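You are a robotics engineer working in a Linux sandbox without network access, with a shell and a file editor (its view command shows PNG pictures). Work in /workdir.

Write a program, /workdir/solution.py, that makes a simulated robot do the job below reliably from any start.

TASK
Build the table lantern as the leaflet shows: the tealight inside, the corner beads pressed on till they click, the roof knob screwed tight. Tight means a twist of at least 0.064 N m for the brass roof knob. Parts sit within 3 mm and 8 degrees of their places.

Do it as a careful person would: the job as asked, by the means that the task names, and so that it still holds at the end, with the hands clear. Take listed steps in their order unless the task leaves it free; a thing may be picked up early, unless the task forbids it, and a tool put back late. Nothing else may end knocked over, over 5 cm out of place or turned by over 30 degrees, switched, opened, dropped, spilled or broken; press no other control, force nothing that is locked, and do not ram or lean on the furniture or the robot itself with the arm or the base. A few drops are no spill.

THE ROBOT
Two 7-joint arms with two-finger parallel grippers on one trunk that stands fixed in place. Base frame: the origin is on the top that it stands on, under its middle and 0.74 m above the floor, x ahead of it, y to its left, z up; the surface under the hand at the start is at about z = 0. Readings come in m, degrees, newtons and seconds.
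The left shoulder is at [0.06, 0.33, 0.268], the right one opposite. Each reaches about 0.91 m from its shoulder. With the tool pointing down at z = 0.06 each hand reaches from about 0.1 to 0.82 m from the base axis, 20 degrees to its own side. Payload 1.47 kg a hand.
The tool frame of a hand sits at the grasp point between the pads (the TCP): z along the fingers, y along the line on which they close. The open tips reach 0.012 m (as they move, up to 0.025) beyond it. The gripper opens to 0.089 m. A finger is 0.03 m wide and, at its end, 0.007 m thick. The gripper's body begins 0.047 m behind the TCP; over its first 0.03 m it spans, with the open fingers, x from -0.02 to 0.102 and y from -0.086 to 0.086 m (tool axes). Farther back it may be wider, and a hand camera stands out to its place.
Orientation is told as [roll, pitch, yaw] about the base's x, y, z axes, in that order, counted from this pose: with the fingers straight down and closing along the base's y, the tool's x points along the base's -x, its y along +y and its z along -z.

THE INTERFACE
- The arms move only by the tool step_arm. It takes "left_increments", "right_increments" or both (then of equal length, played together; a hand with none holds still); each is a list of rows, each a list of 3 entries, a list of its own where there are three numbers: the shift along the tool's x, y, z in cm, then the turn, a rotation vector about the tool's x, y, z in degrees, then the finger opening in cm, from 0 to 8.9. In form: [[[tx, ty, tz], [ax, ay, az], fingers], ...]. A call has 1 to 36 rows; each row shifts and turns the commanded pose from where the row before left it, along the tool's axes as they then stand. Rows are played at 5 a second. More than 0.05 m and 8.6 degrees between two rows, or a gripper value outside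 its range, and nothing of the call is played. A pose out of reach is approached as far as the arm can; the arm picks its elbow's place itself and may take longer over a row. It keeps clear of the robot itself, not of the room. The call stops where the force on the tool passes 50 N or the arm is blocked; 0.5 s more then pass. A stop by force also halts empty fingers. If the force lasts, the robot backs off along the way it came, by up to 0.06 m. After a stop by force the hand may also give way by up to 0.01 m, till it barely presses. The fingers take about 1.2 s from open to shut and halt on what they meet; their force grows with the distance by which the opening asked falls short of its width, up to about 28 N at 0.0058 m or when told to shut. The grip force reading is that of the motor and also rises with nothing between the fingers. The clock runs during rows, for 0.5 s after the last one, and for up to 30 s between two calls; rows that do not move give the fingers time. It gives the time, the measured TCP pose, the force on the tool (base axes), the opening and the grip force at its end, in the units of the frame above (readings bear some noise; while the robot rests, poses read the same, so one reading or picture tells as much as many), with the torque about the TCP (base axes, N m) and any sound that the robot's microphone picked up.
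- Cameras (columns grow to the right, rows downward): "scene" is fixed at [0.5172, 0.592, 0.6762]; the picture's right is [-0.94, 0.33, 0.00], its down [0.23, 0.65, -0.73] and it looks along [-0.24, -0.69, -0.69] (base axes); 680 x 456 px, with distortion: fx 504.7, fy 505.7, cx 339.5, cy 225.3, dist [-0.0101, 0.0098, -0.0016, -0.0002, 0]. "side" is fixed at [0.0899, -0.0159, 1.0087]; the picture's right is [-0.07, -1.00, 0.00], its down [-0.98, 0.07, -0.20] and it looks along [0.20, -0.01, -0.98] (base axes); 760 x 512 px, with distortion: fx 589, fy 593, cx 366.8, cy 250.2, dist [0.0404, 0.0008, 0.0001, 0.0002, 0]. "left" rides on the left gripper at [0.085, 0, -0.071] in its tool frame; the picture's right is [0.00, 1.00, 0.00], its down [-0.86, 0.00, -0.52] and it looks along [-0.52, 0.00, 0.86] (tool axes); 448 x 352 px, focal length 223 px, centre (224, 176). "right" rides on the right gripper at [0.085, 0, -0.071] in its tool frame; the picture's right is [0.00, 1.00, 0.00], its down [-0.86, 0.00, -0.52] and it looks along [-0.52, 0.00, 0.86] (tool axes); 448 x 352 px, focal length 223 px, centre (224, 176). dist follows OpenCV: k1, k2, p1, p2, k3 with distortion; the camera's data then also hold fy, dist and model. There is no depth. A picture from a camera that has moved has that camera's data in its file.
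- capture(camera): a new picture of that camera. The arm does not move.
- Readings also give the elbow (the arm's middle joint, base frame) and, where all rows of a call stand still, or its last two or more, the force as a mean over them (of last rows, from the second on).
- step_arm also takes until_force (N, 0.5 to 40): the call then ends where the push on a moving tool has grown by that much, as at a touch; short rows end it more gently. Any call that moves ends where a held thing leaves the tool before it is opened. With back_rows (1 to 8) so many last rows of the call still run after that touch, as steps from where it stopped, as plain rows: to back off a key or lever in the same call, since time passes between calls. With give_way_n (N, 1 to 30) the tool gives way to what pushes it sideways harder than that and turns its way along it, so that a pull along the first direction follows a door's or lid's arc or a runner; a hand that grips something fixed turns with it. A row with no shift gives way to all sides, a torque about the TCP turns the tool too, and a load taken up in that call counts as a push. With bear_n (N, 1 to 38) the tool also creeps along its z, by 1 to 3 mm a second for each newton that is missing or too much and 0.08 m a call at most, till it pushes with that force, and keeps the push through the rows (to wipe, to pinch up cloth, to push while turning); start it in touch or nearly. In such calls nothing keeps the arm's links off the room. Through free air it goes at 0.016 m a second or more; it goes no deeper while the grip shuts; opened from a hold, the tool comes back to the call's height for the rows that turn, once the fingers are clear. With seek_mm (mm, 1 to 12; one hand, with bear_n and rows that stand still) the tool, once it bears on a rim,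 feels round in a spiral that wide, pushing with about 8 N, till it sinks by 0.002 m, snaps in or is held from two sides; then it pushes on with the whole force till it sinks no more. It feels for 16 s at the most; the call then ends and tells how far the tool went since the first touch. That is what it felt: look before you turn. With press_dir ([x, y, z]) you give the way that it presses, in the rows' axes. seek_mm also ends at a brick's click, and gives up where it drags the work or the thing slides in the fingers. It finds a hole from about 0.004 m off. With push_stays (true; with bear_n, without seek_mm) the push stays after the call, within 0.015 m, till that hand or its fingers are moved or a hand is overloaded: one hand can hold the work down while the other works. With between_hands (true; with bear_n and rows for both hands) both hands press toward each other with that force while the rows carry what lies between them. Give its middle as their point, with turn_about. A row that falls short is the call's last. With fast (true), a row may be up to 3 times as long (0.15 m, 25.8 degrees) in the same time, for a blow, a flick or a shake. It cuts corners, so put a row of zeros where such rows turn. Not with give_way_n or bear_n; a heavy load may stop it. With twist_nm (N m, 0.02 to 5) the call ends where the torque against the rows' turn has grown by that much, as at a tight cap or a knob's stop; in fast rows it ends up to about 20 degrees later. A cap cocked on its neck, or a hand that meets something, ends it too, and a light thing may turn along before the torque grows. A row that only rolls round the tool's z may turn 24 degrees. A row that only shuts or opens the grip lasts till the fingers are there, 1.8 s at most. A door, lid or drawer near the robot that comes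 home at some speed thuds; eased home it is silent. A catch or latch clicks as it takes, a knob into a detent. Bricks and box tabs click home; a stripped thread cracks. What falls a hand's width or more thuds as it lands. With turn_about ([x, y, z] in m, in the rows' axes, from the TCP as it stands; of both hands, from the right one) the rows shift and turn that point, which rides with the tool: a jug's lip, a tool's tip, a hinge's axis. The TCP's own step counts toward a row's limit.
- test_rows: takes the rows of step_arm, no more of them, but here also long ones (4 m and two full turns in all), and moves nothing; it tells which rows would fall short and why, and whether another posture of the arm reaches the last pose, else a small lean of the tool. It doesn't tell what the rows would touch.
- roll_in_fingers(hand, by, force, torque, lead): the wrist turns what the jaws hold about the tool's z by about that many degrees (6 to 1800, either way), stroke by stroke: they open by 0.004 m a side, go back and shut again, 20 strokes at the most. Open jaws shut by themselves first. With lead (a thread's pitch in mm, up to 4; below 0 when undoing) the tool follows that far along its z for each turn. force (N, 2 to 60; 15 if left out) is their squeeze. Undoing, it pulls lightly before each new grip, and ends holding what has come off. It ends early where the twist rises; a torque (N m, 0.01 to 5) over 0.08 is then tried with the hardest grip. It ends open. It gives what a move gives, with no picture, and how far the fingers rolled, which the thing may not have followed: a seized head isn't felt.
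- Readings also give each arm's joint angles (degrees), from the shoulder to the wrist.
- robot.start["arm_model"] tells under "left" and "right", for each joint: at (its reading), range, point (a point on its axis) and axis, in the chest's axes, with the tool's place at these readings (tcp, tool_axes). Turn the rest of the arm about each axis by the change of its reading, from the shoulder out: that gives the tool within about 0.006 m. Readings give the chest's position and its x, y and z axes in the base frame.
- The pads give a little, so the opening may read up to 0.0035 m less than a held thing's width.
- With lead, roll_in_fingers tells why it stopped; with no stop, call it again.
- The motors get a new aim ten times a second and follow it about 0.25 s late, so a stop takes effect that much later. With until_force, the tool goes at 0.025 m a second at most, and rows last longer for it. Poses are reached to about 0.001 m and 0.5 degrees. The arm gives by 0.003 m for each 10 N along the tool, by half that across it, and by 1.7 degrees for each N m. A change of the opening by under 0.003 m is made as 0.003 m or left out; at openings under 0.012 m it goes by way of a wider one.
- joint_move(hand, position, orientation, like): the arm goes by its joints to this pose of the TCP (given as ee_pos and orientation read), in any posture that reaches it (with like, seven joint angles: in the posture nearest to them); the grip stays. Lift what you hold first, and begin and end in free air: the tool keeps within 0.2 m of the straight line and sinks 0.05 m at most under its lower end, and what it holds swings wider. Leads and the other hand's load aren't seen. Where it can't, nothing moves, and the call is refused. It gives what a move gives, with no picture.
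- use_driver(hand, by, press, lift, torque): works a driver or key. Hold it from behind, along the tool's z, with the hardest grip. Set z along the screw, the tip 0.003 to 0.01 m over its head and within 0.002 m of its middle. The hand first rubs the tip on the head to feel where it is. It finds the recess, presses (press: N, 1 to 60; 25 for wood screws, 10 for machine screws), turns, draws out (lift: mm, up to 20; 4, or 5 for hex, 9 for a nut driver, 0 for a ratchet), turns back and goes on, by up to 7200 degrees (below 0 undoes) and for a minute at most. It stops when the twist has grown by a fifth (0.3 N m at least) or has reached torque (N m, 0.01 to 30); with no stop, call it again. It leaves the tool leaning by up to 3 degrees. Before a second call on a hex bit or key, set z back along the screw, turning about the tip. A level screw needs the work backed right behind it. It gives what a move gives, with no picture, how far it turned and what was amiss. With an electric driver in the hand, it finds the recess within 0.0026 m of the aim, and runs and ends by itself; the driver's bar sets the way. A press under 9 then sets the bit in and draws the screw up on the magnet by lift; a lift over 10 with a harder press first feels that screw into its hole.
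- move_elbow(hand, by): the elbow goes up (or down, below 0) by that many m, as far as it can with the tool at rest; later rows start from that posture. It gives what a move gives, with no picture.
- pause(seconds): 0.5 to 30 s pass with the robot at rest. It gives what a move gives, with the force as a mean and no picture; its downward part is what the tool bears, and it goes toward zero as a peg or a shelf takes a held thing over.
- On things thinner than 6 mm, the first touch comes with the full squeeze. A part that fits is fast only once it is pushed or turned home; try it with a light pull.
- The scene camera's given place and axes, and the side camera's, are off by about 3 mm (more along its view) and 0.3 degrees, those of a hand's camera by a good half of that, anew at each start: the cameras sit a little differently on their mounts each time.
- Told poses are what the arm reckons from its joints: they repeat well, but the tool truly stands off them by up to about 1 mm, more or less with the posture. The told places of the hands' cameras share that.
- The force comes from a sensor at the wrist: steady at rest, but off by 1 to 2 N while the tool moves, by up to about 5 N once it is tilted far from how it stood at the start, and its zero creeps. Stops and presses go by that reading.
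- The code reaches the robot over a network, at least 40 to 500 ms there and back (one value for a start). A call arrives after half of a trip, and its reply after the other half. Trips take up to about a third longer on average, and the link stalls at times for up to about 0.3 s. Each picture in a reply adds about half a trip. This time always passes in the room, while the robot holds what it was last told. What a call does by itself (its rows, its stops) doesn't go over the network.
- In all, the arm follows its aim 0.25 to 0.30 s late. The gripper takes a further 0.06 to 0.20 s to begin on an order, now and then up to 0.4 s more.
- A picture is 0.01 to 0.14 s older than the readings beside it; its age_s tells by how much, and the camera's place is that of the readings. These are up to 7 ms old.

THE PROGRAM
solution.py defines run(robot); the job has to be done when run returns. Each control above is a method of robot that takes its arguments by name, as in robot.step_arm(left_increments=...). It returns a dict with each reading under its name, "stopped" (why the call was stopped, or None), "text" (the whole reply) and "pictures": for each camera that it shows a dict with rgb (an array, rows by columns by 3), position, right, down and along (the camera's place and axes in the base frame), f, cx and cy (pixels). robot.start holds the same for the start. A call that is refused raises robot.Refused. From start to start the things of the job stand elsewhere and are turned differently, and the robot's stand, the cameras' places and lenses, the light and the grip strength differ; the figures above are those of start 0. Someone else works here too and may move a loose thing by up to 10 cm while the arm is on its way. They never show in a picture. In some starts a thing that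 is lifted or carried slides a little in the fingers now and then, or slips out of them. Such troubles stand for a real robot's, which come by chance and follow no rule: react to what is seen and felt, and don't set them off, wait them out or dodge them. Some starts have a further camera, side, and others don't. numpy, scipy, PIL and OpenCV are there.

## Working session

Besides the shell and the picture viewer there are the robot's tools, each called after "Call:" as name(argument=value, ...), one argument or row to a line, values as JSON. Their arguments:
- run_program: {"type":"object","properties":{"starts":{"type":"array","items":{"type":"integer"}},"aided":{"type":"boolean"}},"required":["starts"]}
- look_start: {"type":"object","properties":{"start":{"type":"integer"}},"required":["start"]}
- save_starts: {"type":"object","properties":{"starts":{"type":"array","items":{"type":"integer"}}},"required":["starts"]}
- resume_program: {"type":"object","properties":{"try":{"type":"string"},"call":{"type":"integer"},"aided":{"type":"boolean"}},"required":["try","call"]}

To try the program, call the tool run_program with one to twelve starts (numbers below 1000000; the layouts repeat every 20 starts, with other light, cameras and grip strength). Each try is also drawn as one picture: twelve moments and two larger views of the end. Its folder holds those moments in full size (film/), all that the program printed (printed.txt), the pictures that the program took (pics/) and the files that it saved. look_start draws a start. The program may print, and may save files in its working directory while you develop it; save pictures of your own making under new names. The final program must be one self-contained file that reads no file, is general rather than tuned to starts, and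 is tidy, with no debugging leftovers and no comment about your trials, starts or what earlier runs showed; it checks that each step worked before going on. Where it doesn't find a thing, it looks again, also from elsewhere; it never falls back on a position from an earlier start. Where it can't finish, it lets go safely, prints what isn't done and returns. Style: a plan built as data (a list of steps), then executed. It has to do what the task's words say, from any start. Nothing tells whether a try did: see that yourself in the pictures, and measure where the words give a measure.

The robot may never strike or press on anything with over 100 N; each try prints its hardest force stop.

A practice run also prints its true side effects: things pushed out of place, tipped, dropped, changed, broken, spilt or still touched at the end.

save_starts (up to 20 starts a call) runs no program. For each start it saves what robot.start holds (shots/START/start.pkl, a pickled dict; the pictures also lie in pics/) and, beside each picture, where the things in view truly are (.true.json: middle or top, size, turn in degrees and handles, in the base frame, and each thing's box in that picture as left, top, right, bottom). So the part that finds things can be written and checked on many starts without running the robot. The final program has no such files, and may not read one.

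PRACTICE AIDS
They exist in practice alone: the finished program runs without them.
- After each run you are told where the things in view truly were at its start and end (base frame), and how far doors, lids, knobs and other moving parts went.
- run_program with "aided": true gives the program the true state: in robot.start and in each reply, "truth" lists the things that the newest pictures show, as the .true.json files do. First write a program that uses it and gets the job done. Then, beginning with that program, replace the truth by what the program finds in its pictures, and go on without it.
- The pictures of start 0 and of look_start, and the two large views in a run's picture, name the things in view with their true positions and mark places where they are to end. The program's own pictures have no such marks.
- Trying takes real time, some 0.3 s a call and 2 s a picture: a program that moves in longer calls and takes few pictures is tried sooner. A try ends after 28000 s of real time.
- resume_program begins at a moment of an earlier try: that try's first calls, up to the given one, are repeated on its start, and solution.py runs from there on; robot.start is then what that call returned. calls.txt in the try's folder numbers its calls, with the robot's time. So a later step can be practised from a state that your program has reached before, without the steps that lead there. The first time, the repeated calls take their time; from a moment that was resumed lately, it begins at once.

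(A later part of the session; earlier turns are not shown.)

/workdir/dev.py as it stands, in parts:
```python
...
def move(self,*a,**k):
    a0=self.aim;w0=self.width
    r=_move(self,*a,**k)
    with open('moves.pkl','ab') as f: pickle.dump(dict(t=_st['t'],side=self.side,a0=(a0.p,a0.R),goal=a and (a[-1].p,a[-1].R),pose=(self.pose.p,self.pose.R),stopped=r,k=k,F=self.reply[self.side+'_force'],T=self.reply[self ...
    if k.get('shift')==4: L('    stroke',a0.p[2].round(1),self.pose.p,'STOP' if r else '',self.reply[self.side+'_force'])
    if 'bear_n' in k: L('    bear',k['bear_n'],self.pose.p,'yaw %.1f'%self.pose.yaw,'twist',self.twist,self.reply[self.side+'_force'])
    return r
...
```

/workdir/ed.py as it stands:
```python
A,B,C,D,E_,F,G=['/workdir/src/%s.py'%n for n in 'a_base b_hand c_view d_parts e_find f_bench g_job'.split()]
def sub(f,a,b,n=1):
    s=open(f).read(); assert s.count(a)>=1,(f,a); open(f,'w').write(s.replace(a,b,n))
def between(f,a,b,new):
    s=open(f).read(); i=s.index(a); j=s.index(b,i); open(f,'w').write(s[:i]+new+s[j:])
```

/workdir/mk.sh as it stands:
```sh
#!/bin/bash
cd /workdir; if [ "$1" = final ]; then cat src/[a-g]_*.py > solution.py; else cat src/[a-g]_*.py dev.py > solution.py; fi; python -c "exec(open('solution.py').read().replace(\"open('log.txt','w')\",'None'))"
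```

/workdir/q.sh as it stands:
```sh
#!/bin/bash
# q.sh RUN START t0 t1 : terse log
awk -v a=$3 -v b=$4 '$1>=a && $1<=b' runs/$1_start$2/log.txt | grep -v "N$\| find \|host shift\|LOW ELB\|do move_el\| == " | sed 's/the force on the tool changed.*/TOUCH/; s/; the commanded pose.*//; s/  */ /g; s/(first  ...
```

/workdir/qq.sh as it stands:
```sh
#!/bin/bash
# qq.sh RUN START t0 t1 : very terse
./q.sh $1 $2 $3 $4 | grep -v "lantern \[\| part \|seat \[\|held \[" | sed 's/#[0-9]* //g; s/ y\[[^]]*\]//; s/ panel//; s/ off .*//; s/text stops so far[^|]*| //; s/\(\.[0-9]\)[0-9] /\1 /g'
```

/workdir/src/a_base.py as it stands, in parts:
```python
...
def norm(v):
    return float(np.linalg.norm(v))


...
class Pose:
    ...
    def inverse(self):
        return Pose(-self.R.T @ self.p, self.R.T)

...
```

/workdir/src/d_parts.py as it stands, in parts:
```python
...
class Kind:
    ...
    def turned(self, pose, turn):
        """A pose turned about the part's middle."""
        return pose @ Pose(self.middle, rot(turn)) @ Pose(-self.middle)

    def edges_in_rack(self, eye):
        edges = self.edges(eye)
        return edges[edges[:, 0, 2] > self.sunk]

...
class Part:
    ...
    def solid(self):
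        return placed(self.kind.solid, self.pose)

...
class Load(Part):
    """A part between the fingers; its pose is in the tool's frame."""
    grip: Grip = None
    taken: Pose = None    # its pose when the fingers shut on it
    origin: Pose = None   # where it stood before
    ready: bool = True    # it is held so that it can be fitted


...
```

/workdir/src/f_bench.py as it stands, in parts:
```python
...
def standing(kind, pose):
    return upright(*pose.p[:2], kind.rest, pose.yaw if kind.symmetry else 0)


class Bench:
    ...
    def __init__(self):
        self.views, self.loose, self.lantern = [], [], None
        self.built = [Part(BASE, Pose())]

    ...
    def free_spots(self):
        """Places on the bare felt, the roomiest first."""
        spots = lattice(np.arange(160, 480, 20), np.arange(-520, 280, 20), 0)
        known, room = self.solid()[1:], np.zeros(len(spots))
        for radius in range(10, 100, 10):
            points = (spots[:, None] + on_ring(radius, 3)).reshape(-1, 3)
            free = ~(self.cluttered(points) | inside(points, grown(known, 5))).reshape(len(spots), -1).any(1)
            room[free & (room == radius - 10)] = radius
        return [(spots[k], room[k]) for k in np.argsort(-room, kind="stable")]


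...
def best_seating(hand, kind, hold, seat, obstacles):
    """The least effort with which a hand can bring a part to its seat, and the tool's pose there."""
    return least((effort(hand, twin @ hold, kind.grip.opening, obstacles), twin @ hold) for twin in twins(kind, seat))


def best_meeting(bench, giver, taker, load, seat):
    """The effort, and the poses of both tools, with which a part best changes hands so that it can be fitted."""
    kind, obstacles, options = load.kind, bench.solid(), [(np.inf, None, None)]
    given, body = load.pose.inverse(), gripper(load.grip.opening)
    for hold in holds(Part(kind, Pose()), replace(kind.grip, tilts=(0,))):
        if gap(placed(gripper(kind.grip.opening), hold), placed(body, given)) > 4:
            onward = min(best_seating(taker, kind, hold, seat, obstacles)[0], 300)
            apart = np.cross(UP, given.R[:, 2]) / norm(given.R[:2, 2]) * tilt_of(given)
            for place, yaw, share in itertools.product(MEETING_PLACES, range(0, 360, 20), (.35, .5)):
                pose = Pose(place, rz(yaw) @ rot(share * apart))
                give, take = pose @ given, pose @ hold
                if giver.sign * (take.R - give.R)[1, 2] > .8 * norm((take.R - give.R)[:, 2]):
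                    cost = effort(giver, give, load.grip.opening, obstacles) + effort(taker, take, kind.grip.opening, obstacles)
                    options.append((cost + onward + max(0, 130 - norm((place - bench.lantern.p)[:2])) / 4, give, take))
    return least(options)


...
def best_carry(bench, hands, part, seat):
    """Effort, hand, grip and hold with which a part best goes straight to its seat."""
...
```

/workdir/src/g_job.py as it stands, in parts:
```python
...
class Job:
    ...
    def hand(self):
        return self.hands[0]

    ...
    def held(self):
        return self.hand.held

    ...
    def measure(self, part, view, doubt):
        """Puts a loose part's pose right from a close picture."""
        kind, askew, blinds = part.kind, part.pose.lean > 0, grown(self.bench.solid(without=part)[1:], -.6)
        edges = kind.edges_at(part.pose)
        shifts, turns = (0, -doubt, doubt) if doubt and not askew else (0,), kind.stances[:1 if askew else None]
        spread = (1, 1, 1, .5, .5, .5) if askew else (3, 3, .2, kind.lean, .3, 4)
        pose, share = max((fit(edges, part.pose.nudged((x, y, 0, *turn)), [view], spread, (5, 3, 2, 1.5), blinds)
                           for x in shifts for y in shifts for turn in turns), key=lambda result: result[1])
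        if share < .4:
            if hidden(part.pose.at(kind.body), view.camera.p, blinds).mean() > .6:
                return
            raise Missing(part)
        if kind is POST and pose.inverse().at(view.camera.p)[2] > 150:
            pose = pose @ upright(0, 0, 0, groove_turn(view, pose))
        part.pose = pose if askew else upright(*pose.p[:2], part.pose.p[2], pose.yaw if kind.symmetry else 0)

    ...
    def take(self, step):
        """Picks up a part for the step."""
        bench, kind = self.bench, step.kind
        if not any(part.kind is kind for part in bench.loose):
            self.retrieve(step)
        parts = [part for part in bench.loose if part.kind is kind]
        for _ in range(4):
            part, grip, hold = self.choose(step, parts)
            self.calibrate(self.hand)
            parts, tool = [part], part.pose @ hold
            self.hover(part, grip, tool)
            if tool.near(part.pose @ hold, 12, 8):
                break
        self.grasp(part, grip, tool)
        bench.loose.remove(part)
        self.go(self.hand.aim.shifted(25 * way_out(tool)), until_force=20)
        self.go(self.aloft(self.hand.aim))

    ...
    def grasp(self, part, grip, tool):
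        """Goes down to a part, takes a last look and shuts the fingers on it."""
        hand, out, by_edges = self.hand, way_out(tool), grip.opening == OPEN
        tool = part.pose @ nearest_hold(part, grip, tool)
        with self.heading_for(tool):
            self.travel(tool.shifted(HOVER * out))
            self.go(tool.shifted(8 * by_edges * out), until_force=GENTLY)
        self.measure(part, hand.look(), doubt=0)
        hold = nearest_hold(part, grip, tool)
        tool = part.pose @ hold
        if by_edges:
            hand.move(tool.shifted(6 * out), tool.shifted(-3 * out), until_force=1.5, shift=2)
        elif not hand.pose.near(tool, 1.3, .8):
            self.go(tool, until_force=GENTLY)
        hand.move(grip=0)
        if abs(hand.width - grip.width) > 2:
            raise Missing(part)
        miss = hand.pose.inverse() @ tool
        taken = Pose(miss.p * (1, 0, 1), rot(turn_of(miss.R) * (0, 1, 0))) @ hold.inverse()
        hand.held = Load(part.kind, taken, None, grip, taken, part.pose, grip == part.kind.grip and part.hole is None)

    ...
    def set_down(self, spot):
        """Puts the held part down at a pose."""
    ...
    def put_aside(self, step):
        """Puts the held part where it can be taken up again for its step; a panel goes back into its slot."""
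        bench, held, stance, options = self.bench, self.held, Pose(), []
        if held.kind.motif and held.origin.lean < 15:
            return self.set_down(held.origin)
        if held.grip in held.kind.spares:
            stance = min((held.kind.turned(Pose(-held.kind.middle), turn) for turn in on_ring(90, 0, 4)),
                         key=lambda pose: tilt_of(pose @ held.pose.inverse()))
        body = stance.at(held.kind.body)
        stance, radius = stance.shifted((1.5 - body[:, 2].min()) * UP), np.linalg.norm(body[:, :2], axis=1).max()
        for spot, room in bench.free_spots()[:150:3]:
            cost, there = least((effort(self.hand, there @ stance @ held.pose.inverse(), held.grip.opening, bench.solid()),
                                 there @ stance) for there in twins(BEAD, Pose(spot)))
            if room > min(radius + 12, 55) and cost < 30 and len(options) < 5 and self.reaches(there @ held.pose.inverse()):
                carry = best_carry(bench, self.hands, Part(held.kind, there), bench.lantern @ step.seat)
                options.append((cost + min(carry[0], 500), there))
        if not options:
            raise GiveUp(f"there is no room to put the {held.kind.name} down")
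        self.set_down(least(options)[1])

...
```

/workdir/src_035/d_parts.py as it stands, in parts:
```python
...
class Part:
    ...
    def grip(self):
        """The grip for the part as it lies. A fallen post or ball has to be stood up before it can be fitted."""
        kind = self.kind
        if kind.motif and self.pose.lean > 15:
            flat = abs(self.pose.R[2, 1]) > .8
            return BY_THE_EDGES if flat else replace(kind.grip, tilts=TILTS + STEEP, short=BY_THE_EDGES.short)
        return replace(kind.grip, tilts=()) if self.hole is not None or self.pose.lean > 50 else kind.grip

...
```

```bash
cd /workdir && ./qq.sh 035 8 480 720; ./qq.sh 035 5 1260 1420; ./qq.sh 035 4 560 800
```

```text
 488 text heard: snap
 488 bear 12 [438.7 -142.3 162.1] yaw -180.3 twist 0.0 [-2.5 -1.0 12.4]
 490 bear 1 [436.9 -143.1 162.8] yaw -180.3 twist 0.0 [1.6 0.3 2.7]
 490 RESULT bead 1 pressed on till it clicks OK 130 s
 490 choose r bead c[274.4 -242.4 7.5] lean 0 z[0. 0. 1.]  tilt 40)
 508 text stopped in row 1 right hand): the held thing left the tool
 508 !! stopped in row 1 right hand): the held thing left the tool
 519 choose r bead c[272.5 -242.7 7.5] lean 0 z[0. 0. 1.]  tilt 40)
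 526 !! the bead is not where it was
 544 locate 2 bead c[362.3 -388.8 7.5] lean 0 z[0. 0. 1.] s1.0 
 590 locate 4 bead c[361.8 -388.4 7.9] lean 0 z[0. 0. 1.] s1.0 
 590 choose r bead c[361.8 -388.4 7.9] lean 0 z[0. 0. 1.]  tilt 0)
 609 !! the bead is not where it was
 629 locate 2 bead c[361.4 -388.2 7.9] lean 0 z[0. 0. 1.] s1.0 
 673 locate 4 bead c[361.7 -388.5 8. ] lean 0 z[0. 0. 1.] s0.9 
 673 choose r bead c[361.7 -388.5 8. ] lean 0 z[0. 0. 1.]  tilt 0)
 693 !! the bead is not where it was
 713 locate 2 bead c[361.4 -388. 8. ] lean 0 z[0. 0. 1.] s1.0 
 1272 DROP bead carry row 0 [266. -143. 187.]
 1276 !! the bead has left the fingers
 1290 locate 2 bead c[200.9 -129.7 8.2] lean 0 z[0. 0. 1.] s1.0 
 1342 locate 4 bead c[201.1 -129.8 8.9] lean 0 z[0. 0. 1.] hole tilt 132 az 128 s1.0 
 1361 stroke 38.4 [182.8 -109.7 38.8] [-0.2 1.8 2.3]
 1375 locate 2 bead c[189.8 -114.7 7.9] lean 0 z[0. 0. 1.] s1.0 

 576 DROP bead carry row 7 [237. -272. 191.]
 580 !! the bead has left the fingers
 595 locate 2 bead c[200.3 -256. 130.1] lean 0 z[0. 0. 1.] hole tilt 100 az -40 s0.6 
 622 locate 4 None s0.5 
 653 locate 5 bead c[199.5 -253.9 130.4] lean 0 z[0. 0. 1.] s0.6 
 688 locate 4 None s0.8 
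 723 locate 5 bead c[201.8 -254.5 130.7] lean 0 z[0. 0. 1.] s0.5 
 757 locate 4 None s0.7 
 790 locate 5 bead c[200.1 -255.3 130.3] lean 0 z[0. 0. 1.] s0.6 
```

```bash
cd /workdir && python - <<'EOF'
from ed import *
sub(D,'''    def edges_in_rack(self, eye):''','''    def levelled(self, pose):
        """A pose in which the part nearly lies on a face, made to lie on it."""
        face = np.round(pose.R[2])
        return self.turned(pose, np.degrees(np.cross(face, pose.R[2]))) if norm(face - pose.R[2]) < .03 else pose

    def edges_in_rack(self, eye):''')
sub(G,'''        part.pose = pose if askew else''','''        part.pose = kind.levelled(pose) if askew else''')
sub(G,'''        hand.move(grip=0)
        if abs(hand.width - grip.width) > 2:''','''        hand.move(grip=(grip.width - 6) * by_edges)
        if abs(hand.width - grip.width) > 2:''')
sub(G,'''until_force=1.5, shift=2)''','''until_force=2.5, shift=2)''')
sub(G,'''Load(part.kind, taken, None, grip, taken, part.pose, grip''','''Load(part.kind, taken, None, grip, taken, grip''')
sub(D,'''    origin: Pose = None   # where it stood before
''','')
sub(G,'''        bench.loose.remove(part)
''','''        bench.loose.remove(part)
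        bench.homes.setdefault(kind, standing(kind, part.pose))
''')
sub(F,'''self.views, self.loose, self.lantern = [], [], None''','''self.views, self.loose, self.homes, self.lantern = [], [], {}, None''')
sub(G,'''        if held.kind.motif and held.origin.lean < 15:
            return self.set_down(held.origin)
        if held.grip in held.kind.spares:
''','''        lying = held.grip in held.kind.spares
        if held.kind.motif and not lying:
            _, tool = best_seating(self.hand, held.kind, held.pose.inverse(), bench.homes[held.kind], bench.solid())
            return self.set_down(tool @ held.pose)
        if lying:
''')
sub(G,'''                carry = best_carry(bench, self.hands, Part(held.kind, there), bench.lantern @ step.seat)
                options.append((cost + min(carry[0], 500), there))''','''                way = (best_relay if lying else best_carry)(bench, self.hands, Part(held.kind, there), bench.lantern @ step.seat)
                options.append((cost + min(way[0], 600), there))''')
sub(F,'''            onward = min(best_seating(taker, kind, hold, seat, obstacles)[0], 300)''','''            onward = min(best_seating(taker, kind, hold, seat, obstacles)[0], np.inf if kind.motif else 300)''')
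sub(F,'''np.arange(160, 480, 20)''','''np.arange(200, 480, 20)''')
EOF
cp -r src src_038; ./mk.sh
```

```text
(no output)
```

Call:
run_program(
  starts=[52,64,68,71,61,62,63,65,66,67,69,70],
)

```text
start 52: the program ran to its end; ended at 1147 s after 609 calls; force stops 0; side effects: none; picture: runs/038_start52/film.png
truly, at the start (base frame, m): lantern base middle [0.218, 0.018, 0.066], turned -149.0 degrees; brass tealight dish middle [-0.009, -0.184, 0.007], turned 161.0 degrees; tealight middle [0.049, -0.103, 0.009], turned 165.0 degrees; grooved post middle [0.333, 0.318, 0.062], turned 92.0 degrees; grooved post middle [0.335, 0.264, 0.062], turned -178.0 degrees; grooved post middle [0.337, 0.21, 0.062], turned 92.0 degrees; grooved post middle [0.339, 0.156, 0.062], turned -178.0 degrees; red window panel middle [0.396, -0.185, 0.052], turned -88.0 degrees; yellow window panel middle [0.32, -0.304, 0.052], turned -88.0 degrees; green window panel middle [0.4, -0.301, 0.052], turned -88.0 degrees; blue window panel middle [0.316, -0.188, 0.052], turned -88.0 degrees; square frame middle [0.217, 0.21, 0.019], turned -90.0 degrees; copper roof middle [0.223, -0.364, 0.029], turned 177.0 degrees; white corner bead middle [0.125, 0.157, 0.008], turned 134.0 degrees; white corner bead middle [0.391, 0.018, 0.008], turned -75.0 degrees; white corner bead middle [0.387, -0.029, 0.008], turned -124.0 degrees
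truly, at the end (base frame, m): lantern base middle [0.222, 0.021, 0.066], turned -147.0 degrees; tealight middle [0.221, 0.021, 0.026], turned 137.0 degrees; grooved post middle [0.291, 0.006, 0.064], turned 123.0 degrees; grooved post middle [0.207, -0.048, 0.064], turned 33.0 degrees; grooved post middle [0.153, 0.036, 0.064], turned -57.0 degrees; grooved post middle [0.237, 0.091, 0.064], turned -147.0 degrees; red window panel middle [0.18, -0.006, 0.066], turned -57.0 degrees; yellow window panel middle [0.249, -0.021, 0.066], turned 33.0 degrees; green window panel middle [0.264, 0.048, 0.066], turned -57.0 degrees; blue window panel middle [0.195, 0.064, 0.066], turned -147.0 degrees; square frame middle [0.222, 0.022, 0.119], turned -57.0 degrees; copper roof middle [0.222, 0.022, 0.145], turned -148.0 degrees; white corner bead middle [0.291, 0.006, 0.131], turned 164.0 degrees; white corner bead middle [0.207, -0.048, 0.131], turned -44.0 degrees; white corner bead middle [0.153, 0.036, 0.131], turned -95.0 degrees; white corner bead middle [0.237, 0.09, 0.131], turned 174.0 degrees
t1147 The lantern is built.

start 64: the program ran to its end; ended at 239 s after 167 calls; force stops 0; side effects: none; picture: runs/038_start64/film.png
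truly, at the start (base frame, m): lantern base middle [0.253, -0.306, 0.066], turned 95.0 degrees; brass tealight dish middle [0.446, -0.616, 0.007], turned -101.0 degrees; tealight middle [0.251, -0.502, 0.009], turned -35.0 degrees; grooved post middle [0.469, -0.004, 0.062], turned 92.0 degrees; grooved post middle [0.471, -0.058, 0.062], turned -178.0 degrees; grooved post middle [0.473, -0.112, 0.062], turned 92.0 degrees; grooved post middle [0.475, -0.166, 0.062], turned -178.0 degrees; red window panel middle [0.494, -0.397, 0.052], turned -88.0 degrees; yellow window panel middle [0.418, -0.516, 0.052], turned -88.0 degrees; green window panel middle [0.498, -0.513, 0.052], turned -88.0 degrees; blue window panel middle [0.414, -0.4, 0.052], turned -88.0 degrees; square frame middle [0.294, -0.054, 0.019], turned -103.0 degrees; copper roof middle [0.138, -0.507, 0.029], turned 83.0 degrees; white corner bead middle [0.431, -0.242, 0.008], turned -151.0 degrees; white corner bead middle [0.36, -0.47, 0.008], turned 142.0 degrees; white corner bead middle [0.387, -0.269, 0.008], turned -5.0 degrees
truly, at the end (base frame, m): lantern base middle [0.254, -0.306, 0.066], turned 95.0 degrees; brass tealight dish middle [0.253, -0.307, 0.021], turned -10.0 degrees; tealight middle [0.253, -0.308, 0.026], turned -29.0 degrees; grooved post middle [0.381, -0.224, 0.01], turned 177.0 degrees; grooved post middle [0.471, -0.058, 0.062], turned -178.0 degrees; grooved post middle [0.473, -0.112, 0.062], turned 92.0 degrees; grooved post middle [0.475, -0.166, 0.062], turned -178.0 degrees; red window panel middle [0.494, -0.397, 0.052], turned -88.0 degrees; yellow window panel middle [0.418, -0.516, 0.052], turned -88.0 degrees; green window panel middle [0.498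, -0.513, 0.052], turned -88.0 degrees; blue window panel middle [0.414, -0.4, 0.052], turned -88.0 degrees; square frame middle [0.294, -0.054, 0.019], turned -103.0 degrees; copper roof middle [0.138, -0.507, 0.029], turned 83.0 degrees; white corner bead middle [0.431, -0.242, 0.008], turned -151.0 degrees; white corner bead middle [0.36, -0.47, 0.008], turned 142.0 degrees; white corner bead middle [0.382, -0.527, 0.008], turned -19.0 degrees
t228 Not done: post 1 onto its rod; post 2 onto its rod; post 3 onto its rod; po

start 68: the program ran to its end; ended at 998 s after 534 calls; force stops 0; side effects: none; picture: runs/038_start68/film.png
truly, at the start (base frame, m): lantern base middle [0.386, -0.193, 0.066], turned 91.0 degrees; brass tealight dish middle [0.219, -0.165, 0.007], turned -31.0 degrees; tealight middle [0.348, -0.441, 0.009], turned -6.0 degrees; grooved post middle [0.474, 0.099, 0.062], turned 88.0 degrees; grooved post middle [0.472, 0.045, 0.062], turned 178.0 degrees; grooved post middle [0.471, -0.009, 0.062], turned 88.0 degrees; grooved post middle [0.469, -0.063, 0.062], turned 178.0 degrees; red window panel middle [0.494, -0.357, 0.052], turned -90.0 degrees; yellow window panel middle [0.414, -0.473, 0.052], turned -90.0 degrees; green window panel middle [0.494, -0.473, 0.052], turned -90.0 degrees; blue window panel middle [0.414, -0.357, 0.052], turned -90.0 degrees; square frame middle [0.261, -0.012, 0.019], turned -89.0 degrees; copper roof middle [0.161, -0.486, 0.029], turned -77.0 degrees; white corner bead middle [0.261, -0.354, 0.008], turned -65.0 degrees; white corner bead middle [0.489, -0.201, 0.008], turned -74.0 degrees; white corner bead middle [0.376, 0.052, 0.008], turned 148.0 degrees
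truly, at the end (base frame, m): lantern base middle [0.338, -0.22, 0.066], turned 89.0 degrees; brass tealight dish middle [0.338, -0.22, 0.021], turned -92.0 degrees; tealight middle [0.338, -0.221, 0.026], turned 53.0 degrees; grooved post middle [0.389, -0.172, 0.064], turned 178.0 degrees; grooved post middle [0.289, -0.169, 0.064], turned -92.0 degrees; grooved post middle [0.286, -0.269, 0.064], turned -1.0 degrees; grooved post middle [0.387, -0.272, 0.064], turned 89.0 degrees; red window panel middle [0.287, -0.219, 0.066], turned -91.0 degrees; yellow window panel middle [0.337, -0.27, 0.066], turned -2.0 degrees; green window panel middle [0.388, -0.222, 0.066], turned -91.0 degrees; blue window panel middle [0.339, -0.171, 0.066], turned -2.0 degrees; square frame middle [0.338, -0.22, 0.119], turned -92.0 degrees; copper roof middle [0.338, -0.22, 0.145], turned -3.0 degrees; white corner bead middle [0.289, -0.169, 0.131], turned -22.0 degrees; white corner bead middle [0.386, -0.272, 0.131], turned -76.0 degrees; white corner bead middle [0.389, -0.172, 0.131], turned 127.0 degrees
t998 The lantern is built.

start 71: the program ran to its end; ended at 1523 s after 675 calls; force stops 0; side effects: none; picture: runs/038_start71/film.png
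truly, at the start (base frame, m): lantern base middle [0.233, 0.014, 0.066], turned -99.0 degrees; brass tealight dish middle [0.33, -0.287, 0.007], turned 52.0 degrees; tealight middle [0.406, -0.027, 0.009], turned -29.0 degrees; grooved post middle [0.476, 0.285, 0.062], turned 91.0 degrees; grooved post middle [0.477, 0.231, 0.062], turned -179.0 degrees; grooved post middle [0.478, 0.177, 0.062], turned 91.0 degrees; grooved post middle [0.479, 0.123, 0.062], turned -179.0 degrees; red window panel middle [0.494, -0.157, 0.052], turned -90.0 degrees; yellow window panel middle [0.414, -0.273, 0.052], turned -90.0 degrees; green window panel middle [0.494, -0.273, 0.052], turned -90.0 degrees; blue window panel middle [0.414, -0.157, 0.052], turned -90.0 degrees; square frame middle [0.262, 0.207, 0.019], turned -61.0 degrees; copper roof middle [0.215, -0.226, 0.029], turned 80.0 degrees; white corner bead middle [0.382, 0.238, 0.008], turned -40.0 degrees; white corner bead middle [0.302, -0.163, 0.008], turned 56.0 degrees; white corner bead middle [0.58, -0.262, 0.008], turned -111.0 degrees
truly, at the end (base frame, m): lantern base middle [0.236, 0.018, 0.066], turned -99.0 degrees; brass tealight dish middle [0.236, 0.018, 0.021], turned 71.0 degrees; tealight middle [0.235, 0.019, 0.026], turned -68.0 degrees; grooved post middle [0.294, 0.059, 0.064], turned 171.0 degrees; grooved post middle [0.194, 0.076, 0.064], turned -99.0 degrees; grooved post middle [0.178, -0.023, 0.064], turned -10.0 degrees; grooved post middle [0.277, -0.039, 0.064], turned 80.0 degrees; red window panel middle [0.186, 0.026, 0.066], turned -99.0 degrees; yellow window panel middle [0.228, -0.031, 0.066], turned -9.0 degrees; green window panel middle [0.285, 0.01, 0.066],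 turned -100.0 degrees; blue window panel middle [0.244, 0.067, 0.066], turned 170.0 degrees; square frame middle [0.236, 0.019, 0.119], turned -99.0 degrees; copper roof middle [0.236, 0.019, 0.145], turned 80.0 degrees; white corner bead middle [0.277, -0.039, 0.131], turned -89.0 degrees; white corner bead middle [0.293, 0.059, 0.131], turned 103.0 degrees; white corner bead middle [0.178, -0.023, 0.131], turned -62.0 degrees
t1522 The lantern is built.

start 61: the program ran to its end; ended at 398 s after 210 calls; force stops 0; side effects: none; picture: runs/038_start61/film.png
truly, at the start (base frame, m): lantern base middle [0.331, 0.036, 0.066], turned -100.0 degrees; brass tealight dish middle [0.316, -0.155, 0.007], turned 72.0 degrees; tealight middle [0.089, -0.012, 0.009], turned 70.0 degrees; grooved post middle [0.474, 0.263, 0.062], turned 89.0 degrees; grooved post middle [0.474, 0.209, 0.062], turned 179.0 degrees; grooved post middle [0.473, 0.155, 0.062], turned 89.0 degrees; grooved post middle [0.473, 0.101, 0.062], turned 179.0 degrees; red window panel middle [0.494, -0.157, 0.052], turned -90.0 degrees; yellow window panel middle [0.414, -0.273, 0.052], turned -90.0 degrees; green window panel middle [0.494, -0.273, 0.052], turned -90.0 degrees; blue window panel middle [0.414, -0.157, 0.052], turned -90.0 degrees; square frame middle [0.296, 0.237, 0.019], turned -83.0 degrees; copper roof middle [0.255, -0.255, 0.029], turned 9.0 degrees; white corner bead middle [0.403, 0.203, 0.008], turned 38.0 degrees; white corner bead middle [0.272, -0.073, 0.008], turned -171.0 degrees; white corner bead middle [0.346, -0.097, 0.008], turned 172.0 degrees
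truly, at the end (base frame, m): lantern base middle [0.331, 0.036, 0.066], turned -100.0 degrees; brass tealight dish middle [0.331, 0.036, 0.021], turned 94.0 degrees; tealight middle [0.089, -0.012, 0.009], turned 70.0 degrees; grooved post middle [0.474, 0.263, 0.062], turned 89.0 degrees; grooved post middle [0.474, 0.209, 0.062], turned 179.0 degrees; grooved post middle [0.473, 0.155, 0.062], turned 89.0 degrees; grooved post middle [0.473, 0.101, 0.062], turned 179.0 degrees; red window panel middle [0.494, -0.157, 0.052], turned -90.0 degrees; yellow window panel middle [0.414, -0.273, 0.052], turned -90.0 degrees; green window panel middle [0.494, -0.273, 0.052], turned -90.0 degrees; blue window panel middle [0.414, -0.157, 0.052], turned -90.0 degrees; square frame middle [0.296, 0.237, 0.019], turned -83.0 degrees; copper roof middle [0.255, -0.255, 0.029], turned 9.0 degrees; white corner bead middle [0.403, 0.203, 0.008], turned 38.0 degrees; white corner bead middle [0.272, -0.073, 0.008], turned -171.0 degrees; white corner bead middle [0.346, -0.097, 0.008], turned 172.0 degrees
t385 Not done: dish into the base; tealight into the dish; post 1 onto its rod;

start 62: the program ran to its end; ended at 1007 s after 533 calls; force stops 0; side effects: none; picture: runs/038_start62/film.png
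truly, at the start (base frame, m): lantern base middle [0.344, -0.007, 0.066], turned -6.0 degrees; brass tealight dish middle [0.105, -0.195, 0.007], turned 109.0 degrees; tealight middle [0.337, -0.367, 0.009], turned -35.0 degrees; grooved post middle [0.479, 0.246, 0.062], turned 86.0 degrees; grooved post middle [0.475, 0.192, 0.062], turned 176.0 degrees; grooved post middle [0.472, 0.138, 0.062], turned 86.0 degrees; grooved post middle [0.468, 0.084, 0.062], turned 176.0 degrees; red window panel middle [0.494, -0.157, 0.052], turned -90.0 degrees; yellow window panel middle [0.414, -0.273, 0.052], turned -90.0 degrees; green window panel middle [0.494, -0.273, 0.052], turned -90.0 degrees; blue window panel middle [0.414, -0.157, 0.052], turned -90.0 degrees; square frame middle [0.207, 0.2, 0.019], turned -67.0 degrees; copper roof middle [0.629, -0.289, 0.029], turned -92.0 degrees; white corner bead middle [0.569, 0.34, 0.008], turned -61.0 degrees; white corner bead middle [0.481, -0.056, 0.008], turned -101.0 degrees; white corner bead middle [0.242, -0.131, 0.008], turned -113.0 degrees
truly, at the end (base frame, m): lantern base middle [0.349, -0.006, 0.066], turned -7.0 degrees; brass tealight dish middle [0.349, -0.006, 0.021], turned 9.0 degrees; tealight middle [0.349, -0.006, 0.026], turned -41.0 degrees; grooved post middle [0.405, 0.037, 0.064], turned 173.0 degrees; grooved post middle [0.306, 0.05, 0.064], turned -98.0 degrees; grooved post middle [0.293, -0.049, 0.064], turned -8.0 degrees; grooved post middle [0.392, -0.062, 0.064], turned 82.0 degrees; red window panel middle [0.3, 0.0, 0.066], turned 83.0 degrees; yellow window panel middle [0.343, -0.055, 0.066], turned 173.0 degrees; green window panel middle [0.399, -0.012, 0.066], turned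 -97.0 degrees; blue window panel middle [0.355, 0.044, 0.066], turned -7.0 degrees; square frame middle [0.349, -0.006, 0.119], turned -98.0 degrees; copper roof middle [0.349, -0.006, 0.145], turned -98.0 degrees; white corner bead middle [0.306, 0.05, 0.131], turned -123.0 degrees; white corner bead middle [0.392, -0.062, 0.131], turned -109.0 degrees; white corner bead middle [0.405, 0.037, 0.131], turned -87.0 degrees
t1007 The lantern is built.

start 63: the program ran to its end; ended at 1087 s after 527 calls; force stops 0; side effects: none; picture: runs/038_start63/film.png
truly, at the start (base frame, m): lantern base middle [0.347, -0.103, 0.066], turned -91.0 degrees; brass tealight dish middle [0.21, -0.205, 0.007], turned -144.0 degrees; tealight middle [0.312, -0.246, 0.009], turned 57.0 degrees; grooved post middle [0.481, 0.18, 0.062], turned 84.0 degrees; grooved post middle [0.475, 0.126, 0.062], turned 174.0 degrees; grooved post middle [0.47, 0.072, 0.062], turned 84.0 degrees; grooved post middle [0.464, 0.019, 0.062], turned 174.0 degrees; red window panel middle [0.477, -0.3, 0.052], turned -90.0 degrees; yellow window panel middle [0.396, -0.415, 0.052], turned -90.0 degrees; green window panel middle [0.476, -0.416, 0.052], turned -90.0 degrees; blue window panel middle [0.397, -0.299, 0.052], turned -90.0 degrees; square frame middle [0.237, 0.081, 0.019], turned -63.0 degrees; copper roof middle [0.177, -0.458, 0.029], turned 5.0 degrees; white corner bead middle [0.502, -0.035, 0.008], turned 78.0 degrees; white corner bead middle [0.23, -0.063, 0.008], turned -104.0 degrees; white corner bead middle [0.594, -0.388, 0.008], turned -37.0 degrees
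truly, at the end (base frame, m): lantern base middle [0.349, -0.1, 0.066], turned -94.0 degrees; brass tealight dish middle [0.349, -0.1, 0.021], turned -175.0 degrees; tealight middle [0.35, -0.101, 0.026], turned 23.0 degrees; grooved post middle [0.302, -0.046, 0.064], turned -94.0 degrees; grooved post middle [0.402, -0.053, 0.064], turned 176.0 degrees; grooved post middle [0.396, -0.153, 0.064], turned 86.0 degrees; grooved post middle [0.295, -0.147, 0.064], turned -5.0 degrees; red window panel middle [0.299, -0.096, 0.066], turned 86.0 degrees; yellow window panel middle [0.346, -0.15, 0.066], turned -4.0 degrees; green window panel middle [0.399, -0.103, 0.066], turned -94.0 degrees; blue window panel middle [0.352, -0.05, 0.066], turned 176.0 degrees; square frame middle [0.349, -0.1, 0.119], turned -94.0 degrees; copper roof middle [0.349, -0.1, 0.145], turned 85.0 degrees; white corner bead middle [0.395, -0.153, 0.131], turned 78.0 degrees; white corner bead middle [0.302, -0.047, 0.131], turned -175.0 degrees; white corner bead middle [0.402, -0.053, 0.131], turned 19.0 degrees
t1087 The lantern is built.

start 65: the program ran to its end; ended at 1037 s after 570 calls; force stops 0; side effects: none; picture: runs/038_start65/film.png
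truly, at the start (base frame, m): lantern base middle [0.359, 0.003, 0.066], turned -77.0 degrees; brass tealight dish middle [0.184, -0.058, 0.007], turned 141.0 degrees; tealight middle [0.481, 0.035, 0.009], turned -103.0 degrees; grooved post middle [0.463, 0.298, 0.062], turned 94.0 degrees; grooved post middle [0.467, 0.245, 0.062], turned -176.0 degrees; grooved post middle [0.471, 0.191, 0.062], turned 94.0 degrees; grooved post middle [0.475, 0.137, 0.062], turned -176.0 degrees; red window panel middle [0.474, -0.182, 0.052], turned -86.0 degrees; yellow window panel middle [0.403, -0.303, 0.052], turned -86.0 degrees; green window panel middle [0.483, -0.298, 0.052], turned -86.0 degrees; blue window panel middle [0.394, -0.188, 0.052], turned -86.0 degrees; square frame middle [0.33, 0.223, 0.019], turned -77.0 degrees; copper roof middle [0.221, -0.333, 0.029], turned -120.0 degrees; white corner bead middle [0.308, 0.34, 0.008], turned 159.0 degrees; white corner bead middle [0.496, -0.032, 0.008], turned -86.0 degrees; white corner bead middle [0.173, 0.186, 0.008], turned -52.0 degrees
truly, at the end (base frame, m): lantern base middle [0.362, 0.003, 0.066], turned -78.0 degrees; brass tealight dish middle [0.363, 0.004, 0.021], turned 151.0 degrees; tealight middle [0.363, 0.003, 0.026], turned -92.0 degrees; grooved post middle [0.303, 0.043, 0.064], turned -79.0 degrees; grooved post middle [0.323, -0.056, 0.064], turned 13.0 degrees; grooved post middle [0.422, -0.036, 0.064], turned 102.0 degrees; grooved post middle [0.401, 0.063, 0.064], turned -169.0 degrees; red window panel middle [0.313, -0.006, 0.066], turned -79.0 degrees; yellow window panel middle [0.372, -0.046, 0.066], turned -169.0 degrees; green window panel middle [0.411, 0.014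, 0.066], turned -79.0 degrees; blue window panel middle [0.352, 0.053, 0.066], turned 12.0 degrees; square frame middle [0.363, 0.004, 0.119], turned -79.0 degrees; copper roof middle [0.363, 0.004, 0.145], turned -79.0 degrees; white corner bead middle [0.323, -0.056, 0.131], turned 113.0 degrees; white corner bead middle [0.421, -0.036, 0.131], turned -113.0 degrees; white corner bead middle [0.303, 0.042, 0.131], turned -38.0 degrees
t1037 The lantern is built.

start 66: the program ran to its end; ended at 1002 s after 501 calls; force stops 0; side effects: none; picture: runs/038_start66/film.png
truly, at the start (base frame, m): lantern base middle [0.347, 0.01, 0.066], turned -90.0 degrees; brass tealight dish middle [0.289, -0.122, 0.007], turned 71.0 degrees; tealight middle [0.499, 0.001, 0.009], turned -69.0 degrees; grooved post middle [0.476, 0.275, 0.062], turned 89.0 degrees; grooved post middle [0.475, 0.221, 0.062], turned 179.0 degrees; grooved post middle [0.475, 0.167, 0.062], turned 89.0 degrees; grooved post middle [0.474, 0.113, 0.062], turned 179.0 degrees; red window panel middle [0.494, -0.157, 0.052], turned -90.0 degrees; yellow window panel middle [0.414, -0.273, 0.052], turned -90.0 degrees; green window panel middle [0.494, -0.273, 0.052], turned -90.0 degrees; blue window panel middle [0.414, -0.157, 0.052], turned -90.0 degrees; square frame middle [0.194, 0.196, 0.019], turned -123.0 degrees; copper roof middle [0.222, -0.327, 0.029], turned -44.0 degrees; white corner bead middle [0.367, -0.119, 0.008], turned 101.0 degrees; white corner bead middle [0.447, -0.061, 0.008], turned 6.0 degrees; white corner bead middle [0.147, -0.053, 0.008], turned -157.0 degrees
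truly, at the end (base frame, m): lantern base middle [0.351, 0.014, 0.066], turned -91.0 degrees; brass tealight dish middle [0.351, 0.014, 0.021], turned 45.0 degrees; tealight middle [0.351, 0.015, 0.026], turned -130.0 degrees; grooved post middle [0.402, 0.064, 0.064], turned 179.0 degrees; grooved post middle [0.302, 0.065, 0.064], turned -90.0 degrees; grooved post middle [0.301, -0.035, 0.064], turned -2.0 degrees; grooved post middle [0.401, -0.037, 0.064], turned 89.0 degrees; red window panel middle [0.302, 0.015, 0.066], turned 89.0 degrees; yellow window panel middle [0.351, -0.036, 0.066], turned 180.0 degrees; green window panel middle [0.401, 0.013, 0.066], turned -91.0 degrees; blue window panel middle [0.352, 0.064, 0.066], turned -1.0 degrees; square frame middle [0.351, 0.014, 0.119], turned 179.0 degrees; copper roof middle [0.352, 0.014, 0.145], turned -2.0 degrees; white corner bead middle [0.301, -0.035, 0.131], turned 144.0 degrees; white corner bead middle [0.401, -0.036, 0.131], turned 24.0 degrees; white corner bead middle [0.402, 0.064, 0.131], turned -158.0 degrees
t1002 The lantern is built.

start 67: the program ran to its end; ended at 1116 s after 569 calls; force stops 0; side effects: none; picture: runs/038_start67/film.png
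truly, at the start (base frame, m): lantern base middle [0.35, 0.041, 0.066], turned -92.0 degrees; brass tealight dish middle [0.322, -0.075, 0.007], turned 163.0 degrees; tealight middle [0.221, -0.043, 0.009], turned -161.0 degrees; grooved post middle [0.445, 0.323, 0.062], turned 95.0 degrees; grooved post middle [0.451, 0.269, 0.062], turned -175.0 degrees; grooved post middle [0.456, 0.216, 0.062], turned 95.0 degrees; grooved post middle [0.461, 0.162, 0.062], turned -175.0 degrees; red window panel middle [0.494, -0.157, 0.052], turned -90.0 degrees; yellow window panel middle [0.414, -0.273, 0.052], turned -90.0 degrees; green window panel middle [0.494, -0.273, 0.052], turned -90.0 degrees; blue window panel middle [0.414, -0.157, 0.052], turned -90.0 degrees; square frame middle [0.319, 0.216, 0.019], turned -86.0 degrees; copper roof middle [0.292, -0.311, 0.029], turned -114.0 degrees; white corner bead middle [0.173, 0.143, 0.008], turned -147.0 degrees; white corner bead middle [0.502, 0.025, 0.008], turned 17.0 degrees; white corner bead middle [0.459, -0.017, 0.008], turned -37.0 degrees
truly, at the end (base frame, m): lantern base middle [0.351, 0.043, 0.066], turned -93.0 degrees; brass tealight dish middle [0.351, 0.043, 0.021], turned -168.0 degrees; grooved post middle [0.399, -0.01, 0.064], turned 87.0 degrees; grooved post middle [0.303, 0.095, 0.064], turned -93.0 degrees; grooved post middle [0.298, -0.005, 0.064], turned -4.0 degrees; grooved post middle [0.404, 0.09, 0.064], turned 177.0 degrees; red window panel middle [0.301, 0.046, 0.066], turned 87.0 degrees; yellow window panel middle [0.349, -0.008, 0.066], turned 177.0 degrees; green window panel middle [0.401, 0.04, 0.066], turned -93.0 degrees; blue window panel middle [0.353, 0.093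, 0.066], turned -3.0 degrees; square frame middle [0.351, 0.043, 0.119], turned -93.0 degrees; copper roof middle [0.351, 0.043, 0.145], turned -94.0 degrees; white corner bead middle [0.303, 0.095, 0.131], turned -127.0 degrees; white corner bead middle [0.299, -0.005, 0.131], turned 14.0 degrees; white corner bead middle [0.398, -0.01, 0.131], turned -40.0 degrees; white corner bead middle [0.403, 0.09, 0.131], turned 62.0 degrees
t1116 The lantern is built.

start 69: the program ran to its end; ended at 1256 s after 595 calls; force stops 0; side effects: none; picture: runs/038_start69/film.png
truly, at the start (base frame, m): lantern base middle [0.232, -0.019, 0.066], turned 80.0 degrees; brass tealight dish middle [0.183, -0.314, 0.007], turned -14.0 degrees; tealight middle [0.091, -0.157, 0.009], turned 148.0 degrees; grooved post middle [0.384, 0.232, 0.062], turned 96.0 degrees; grooved post middle [0.39, 0.178, 0.062], turned -174.0 degrees; grooved post middle [0.395, 0.125, 0.062], turned 96.0 degrees; grooved post middle [0.401, 0.071, 0.062], turned -174.0 degrees; red window panel middle [0.45, -0.232, 0.052], turned -91.0 degrees; yellow window panel middle [0.367, -0.346, 0.052], turned -91.0 degrees; green window panel middle [0.447, -0.348, 0.052], turned -91.0 degrees; blue window panel middle [0.37, -0.23, 0.052], turned -91.0 degrees; square frame middle [0.206, 0.178, 0.019], turned -60.0 degrees; copper roof middle [0.247, -0.43, 0.029], turned 56.0 degrees; white corner bead middle [0.247, -0.144, 0.008], turned -67.0 degrees; white corner bead middle [0.551, -0.318, 0.008], turned 173.0 degrees; white corner bead middle [0.28, -0.199, 0.008], turned -102.0 degrees
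truly, at the end (base frame, m): lantern base middle [0.232, -0.017, 0.066], turned 78.0 degrees; brass tealight dish middle [0.232, -0.017, 0.021], turned -56.0 degrees; tealight middle [0.231, -0.017, 0.026], turned 167.0 degrees; grooved post middle [0.271, -0.077, 0.064], turned 77.0 degrees; grooved post middle [0.193, 0.042, 0.064], turned -102.0 degrees; grooved post middle [0.172, -0.056, 0.064], turned -12.0 degrees; grooved post middle [0.292, 0.021, 0.064], turned 168.0 degrees; red window panel middle [0.183, -0.007, 0.066], turned -102.0 degrees; yellow window panel middle [0.221, -0.066, 0.066], turned -11.0 degrees; green window panel middle [0.281, -0.028, 0.066], turned -102.0 degrees; blue window panel middle [0.242, 0.031, 0.066], turned -12.0 degrees; square frame middle [0.232, -0.017, 0.119], turned -102.0 degrees; copper roof middle [0.232, -0.017, 0.145], turned 167.0 degrees; white corner bead middle [0.271, -0.076, 0.131], turned -22.0 degrees; white corner bead middle [0.194, 0.042, 0.131], turned -110.0 degrees; white corner bead middle [0.291, 0.021, 0.131], turned -81.0 degrees
t1256 The lantern is built.

start 70: the program ran to its end; ended at 1309 s after 592 calls; force stops 0; side effects: none; picture: runs/038_start70/film.png
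truly, at the start (base frame, m): lantern base middle [0.343, -0.02, 0.066], turned -89.0 degrees; brass tealight dish middle [0.336, -0.163, 0.007], turned -169.0 degrees; tealight middle [0.141, -0.084, 0.009], turned 52.0 degrees; grooved post middle [0.465, 0.299, 0.062], turned 98.0 degrees; grooved post middle [0.472, 0.245, 0.062], turned -172.0 degrees; grooved post middle [0.479, 0.192, 0.062], turned 98.0 degrees; grooved post middle [0.486, 0.138, 0.062], turned -172.0 degrees; red window panel middle [0.487, -0.174, 0.052], turned -89.0 degrees; yellow window panel middle [0.408, -0.291, 0.052], turned -89.0 degrees; green window panel middle [0.488, -0.29, 0.052], turned -89.0 degrees; blue window panel middle [0.407, -0.175, 0.052], turned -89.0 degrees; square frame middle [0.256, 0.218, 0.019], turned -59.0 degrees; copper roof middle [0.201, -0.263, 0.029], turned 168.0 degrees; white corner bead middle [0.469, -0.033, 0.008], turned 52.0 degrees; white corner bead middle [0.232, -0.108, 0.008], turned 0.0 degrees; white corner bead middle [0.55, -0.282, 0.008], turned 72.0 degrees
truly, at the end (base frame, m): lantern base middle [0.344, -0.017, 0.066], turned -91.0 degrees; brass tealight dish middle [0.344, -0.017, 0.021], turned 133.0 degrees; tealight middle [0.344, -0.017, 0.026], turned -37.0 degrees; grooved post middle [0.295, 0.034, 0.064], turned -91.0 degrees; grooved post middle [0.395, 0.032, 0.064], turned 179.0 degrees; grooved post middle [0.294, -0.067, 0.064], turned 0.0 degrees; grooved post middle [0.394, -0.068, 0.064], turned 90.0 degrees; red window panel middle [0.294, -0.016, 0.066], turned 89.0 degrees; yellow window panel middle [0.344, -0.067, 0.066], turned 179.0 degrees; green window panel middle [0.394, -0.018, 0.066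], turned -91.0 degrees; blue window panel middle [0.345, 0.033, 0.066], turned -1.0 degrees; square frame middle [0.345, -0.017, 0.119], turned -91.0 degrees; copper roof middle [0.345, -0.018, 0.145], turned -91.0 degrees; white corner bead middle [0.394, -0.068, 0.131], turned 35.0 degrees; white corner bead middle [0.294, -0.067, 0.131], turned -31.0 degrees; white corner bead middle [0.395, 0.032, 0.131], turned 102.0 degrees
t1309 The lantern is built.
```

```bash
cd /workdir; for s in 52 62 63 65 66 67 68 69 70 71; do echo "## $s"; grep "!!" runs/038_start$s/log.txt | grep -v "is built" | sed 's/the force on the tool changed.*/TOUCH/' | cut -c1-130; done; echo "#### 61"; ./q.sh 038 61 50 400; echo "#### 64"; ./qq.sh 038 64 110 400
```

```text
## 52
  487 !! green panel between its posts: the green panel has left the fingers
## 62
## 63
## 65
  675 !! bead 2 pressed on till it clicks: stopped in row 1 (left hand): TOUCH
## 66
## 67
## 68
  658 !! bead 4 pressed on till it clicks: the bead is out of reach
## 69
  154 !! dish into the base: the dish is not where it was
## 70
  837 !! bead 4 pressed on till it clicks: the bead is not where it was
  996 !! roof onto the frame: the roof has left the fingers
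## 71
  458 !! blue panel between its posts: the blue panel has left the fingers
#### 61
#5 #6 #7 #8  88 lantern [330.34 35.81 -0.01 -0.05 0.02 -10.2 ] s0.92  [0.18 -0.23 -1.72 -0.03 0.08 0.05] 
#9  101 part dish [1.05 -1.12 0. ] s0.90  
#10  107 part dish [-0.19 -0.27 0. ] s0.90  
#11  124 held [-0.23 -0.06 -0.02 0. 0.03 0. ] s0.85  
 124 lantern [330.48 35.68 0.07 -0.21 0.11 -10.24] s0.93  
 126 !! the dish has left the fingers
#12 #13 #14 #15  178 lantern [330.53 36.08 -0.06 -0.02 0.01 -10.05] s0.92  [0.39 -0.5 -2.79 0.17 0.01 0. ] 
#16 #17  194 locate 2 dish c[140.4 -97.5 191. ] lean 0 z[0. 0. 1.] y[-0. 1. 0.] s0.83 
#18 #19 #20 #21  223 locate 4 None s0.38 
#22 #23 #24 #25 #26  264 locate 5 None s0.77 
#27 #28 #29 #30 #31  305 locate 5 dish c[443.2 -445.1 106.8] lean 0 z[0. 0. 1.] y[-0. 1. 0.] s0.73 
#32 #33 #34 #35  346 locate 4 None s0.33 
#36 #37 #38 #39 #40  385 locate 5 None s0.86 
 385 !! the dish is nowhere to be seen
 385 !! dish into the base; tealight into the dish; post 1 onto its rod; post 2 onto its rod; post 3 onto its rod; post 4 onto its rod; blue panel between its posts; green panel between its 
 398 real 268 s
#### 64
 112 lower 0.8
 116 choose r tealight c[250.4 -502.6 8.5] lean 0 z[0. 0. 1.]  tilt 0/0 w38)
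 149 lower -0.2
 152 choose r post c[468.6 -3.9 62. ] lean 0 z[0. 0. 1.]  tilt 0/0 w20)
 160 choose r post c[468.1 -4.8 62. ] lean 0 z[0. 0. 1.]  tilt 0/0 w20)
 182 text heard: thud | stopped in row 11 right hand): the held thing left the tool
 182 !! the post has left the fingers
 202 !! the arm fell short
 204 choose l post c[470.5 -57.8 62. ] lean 0 z[0. 0. 1.]  tilt 0/0 w20)
 206 !! the arm fell short
 208 choose l post c[470.5 -57.8 62. ] lean 0 z[0. 0. 1.]  tilt 0/0 w20)
 211 !! the arm fell short
 212 choose l post c[470.5 -57.8 62. ] lean 0 z[0. 0. 1.]  tilt 0/0 w20)
 215 !! the arm fell short
 217 choose l post c[470.5 -57.8 62. ] lean 0 z[0. 0. 1.]  tilt 0/0 w20)
 219 !! the arm fell short
 221 choose l post c[470.5 -57.8 62. ] lean 0 z[0. 0. 1.]  tilt 0/0 w20)
 224 !! the arm fell short
 225 choose l post c[470.5 -57.8 62. ] lean 0 z[0. 0. 1.]  tilt 0/0 w20)
 228 !! the arm fell short
 228 !! post 1 onto its rod; post 2 onto its rod; post 3 onto its rod; post 4 onto its rod; blue between its posts; green panel between its posts; yellow panel between its posts; red p
 238 real 184 s
```

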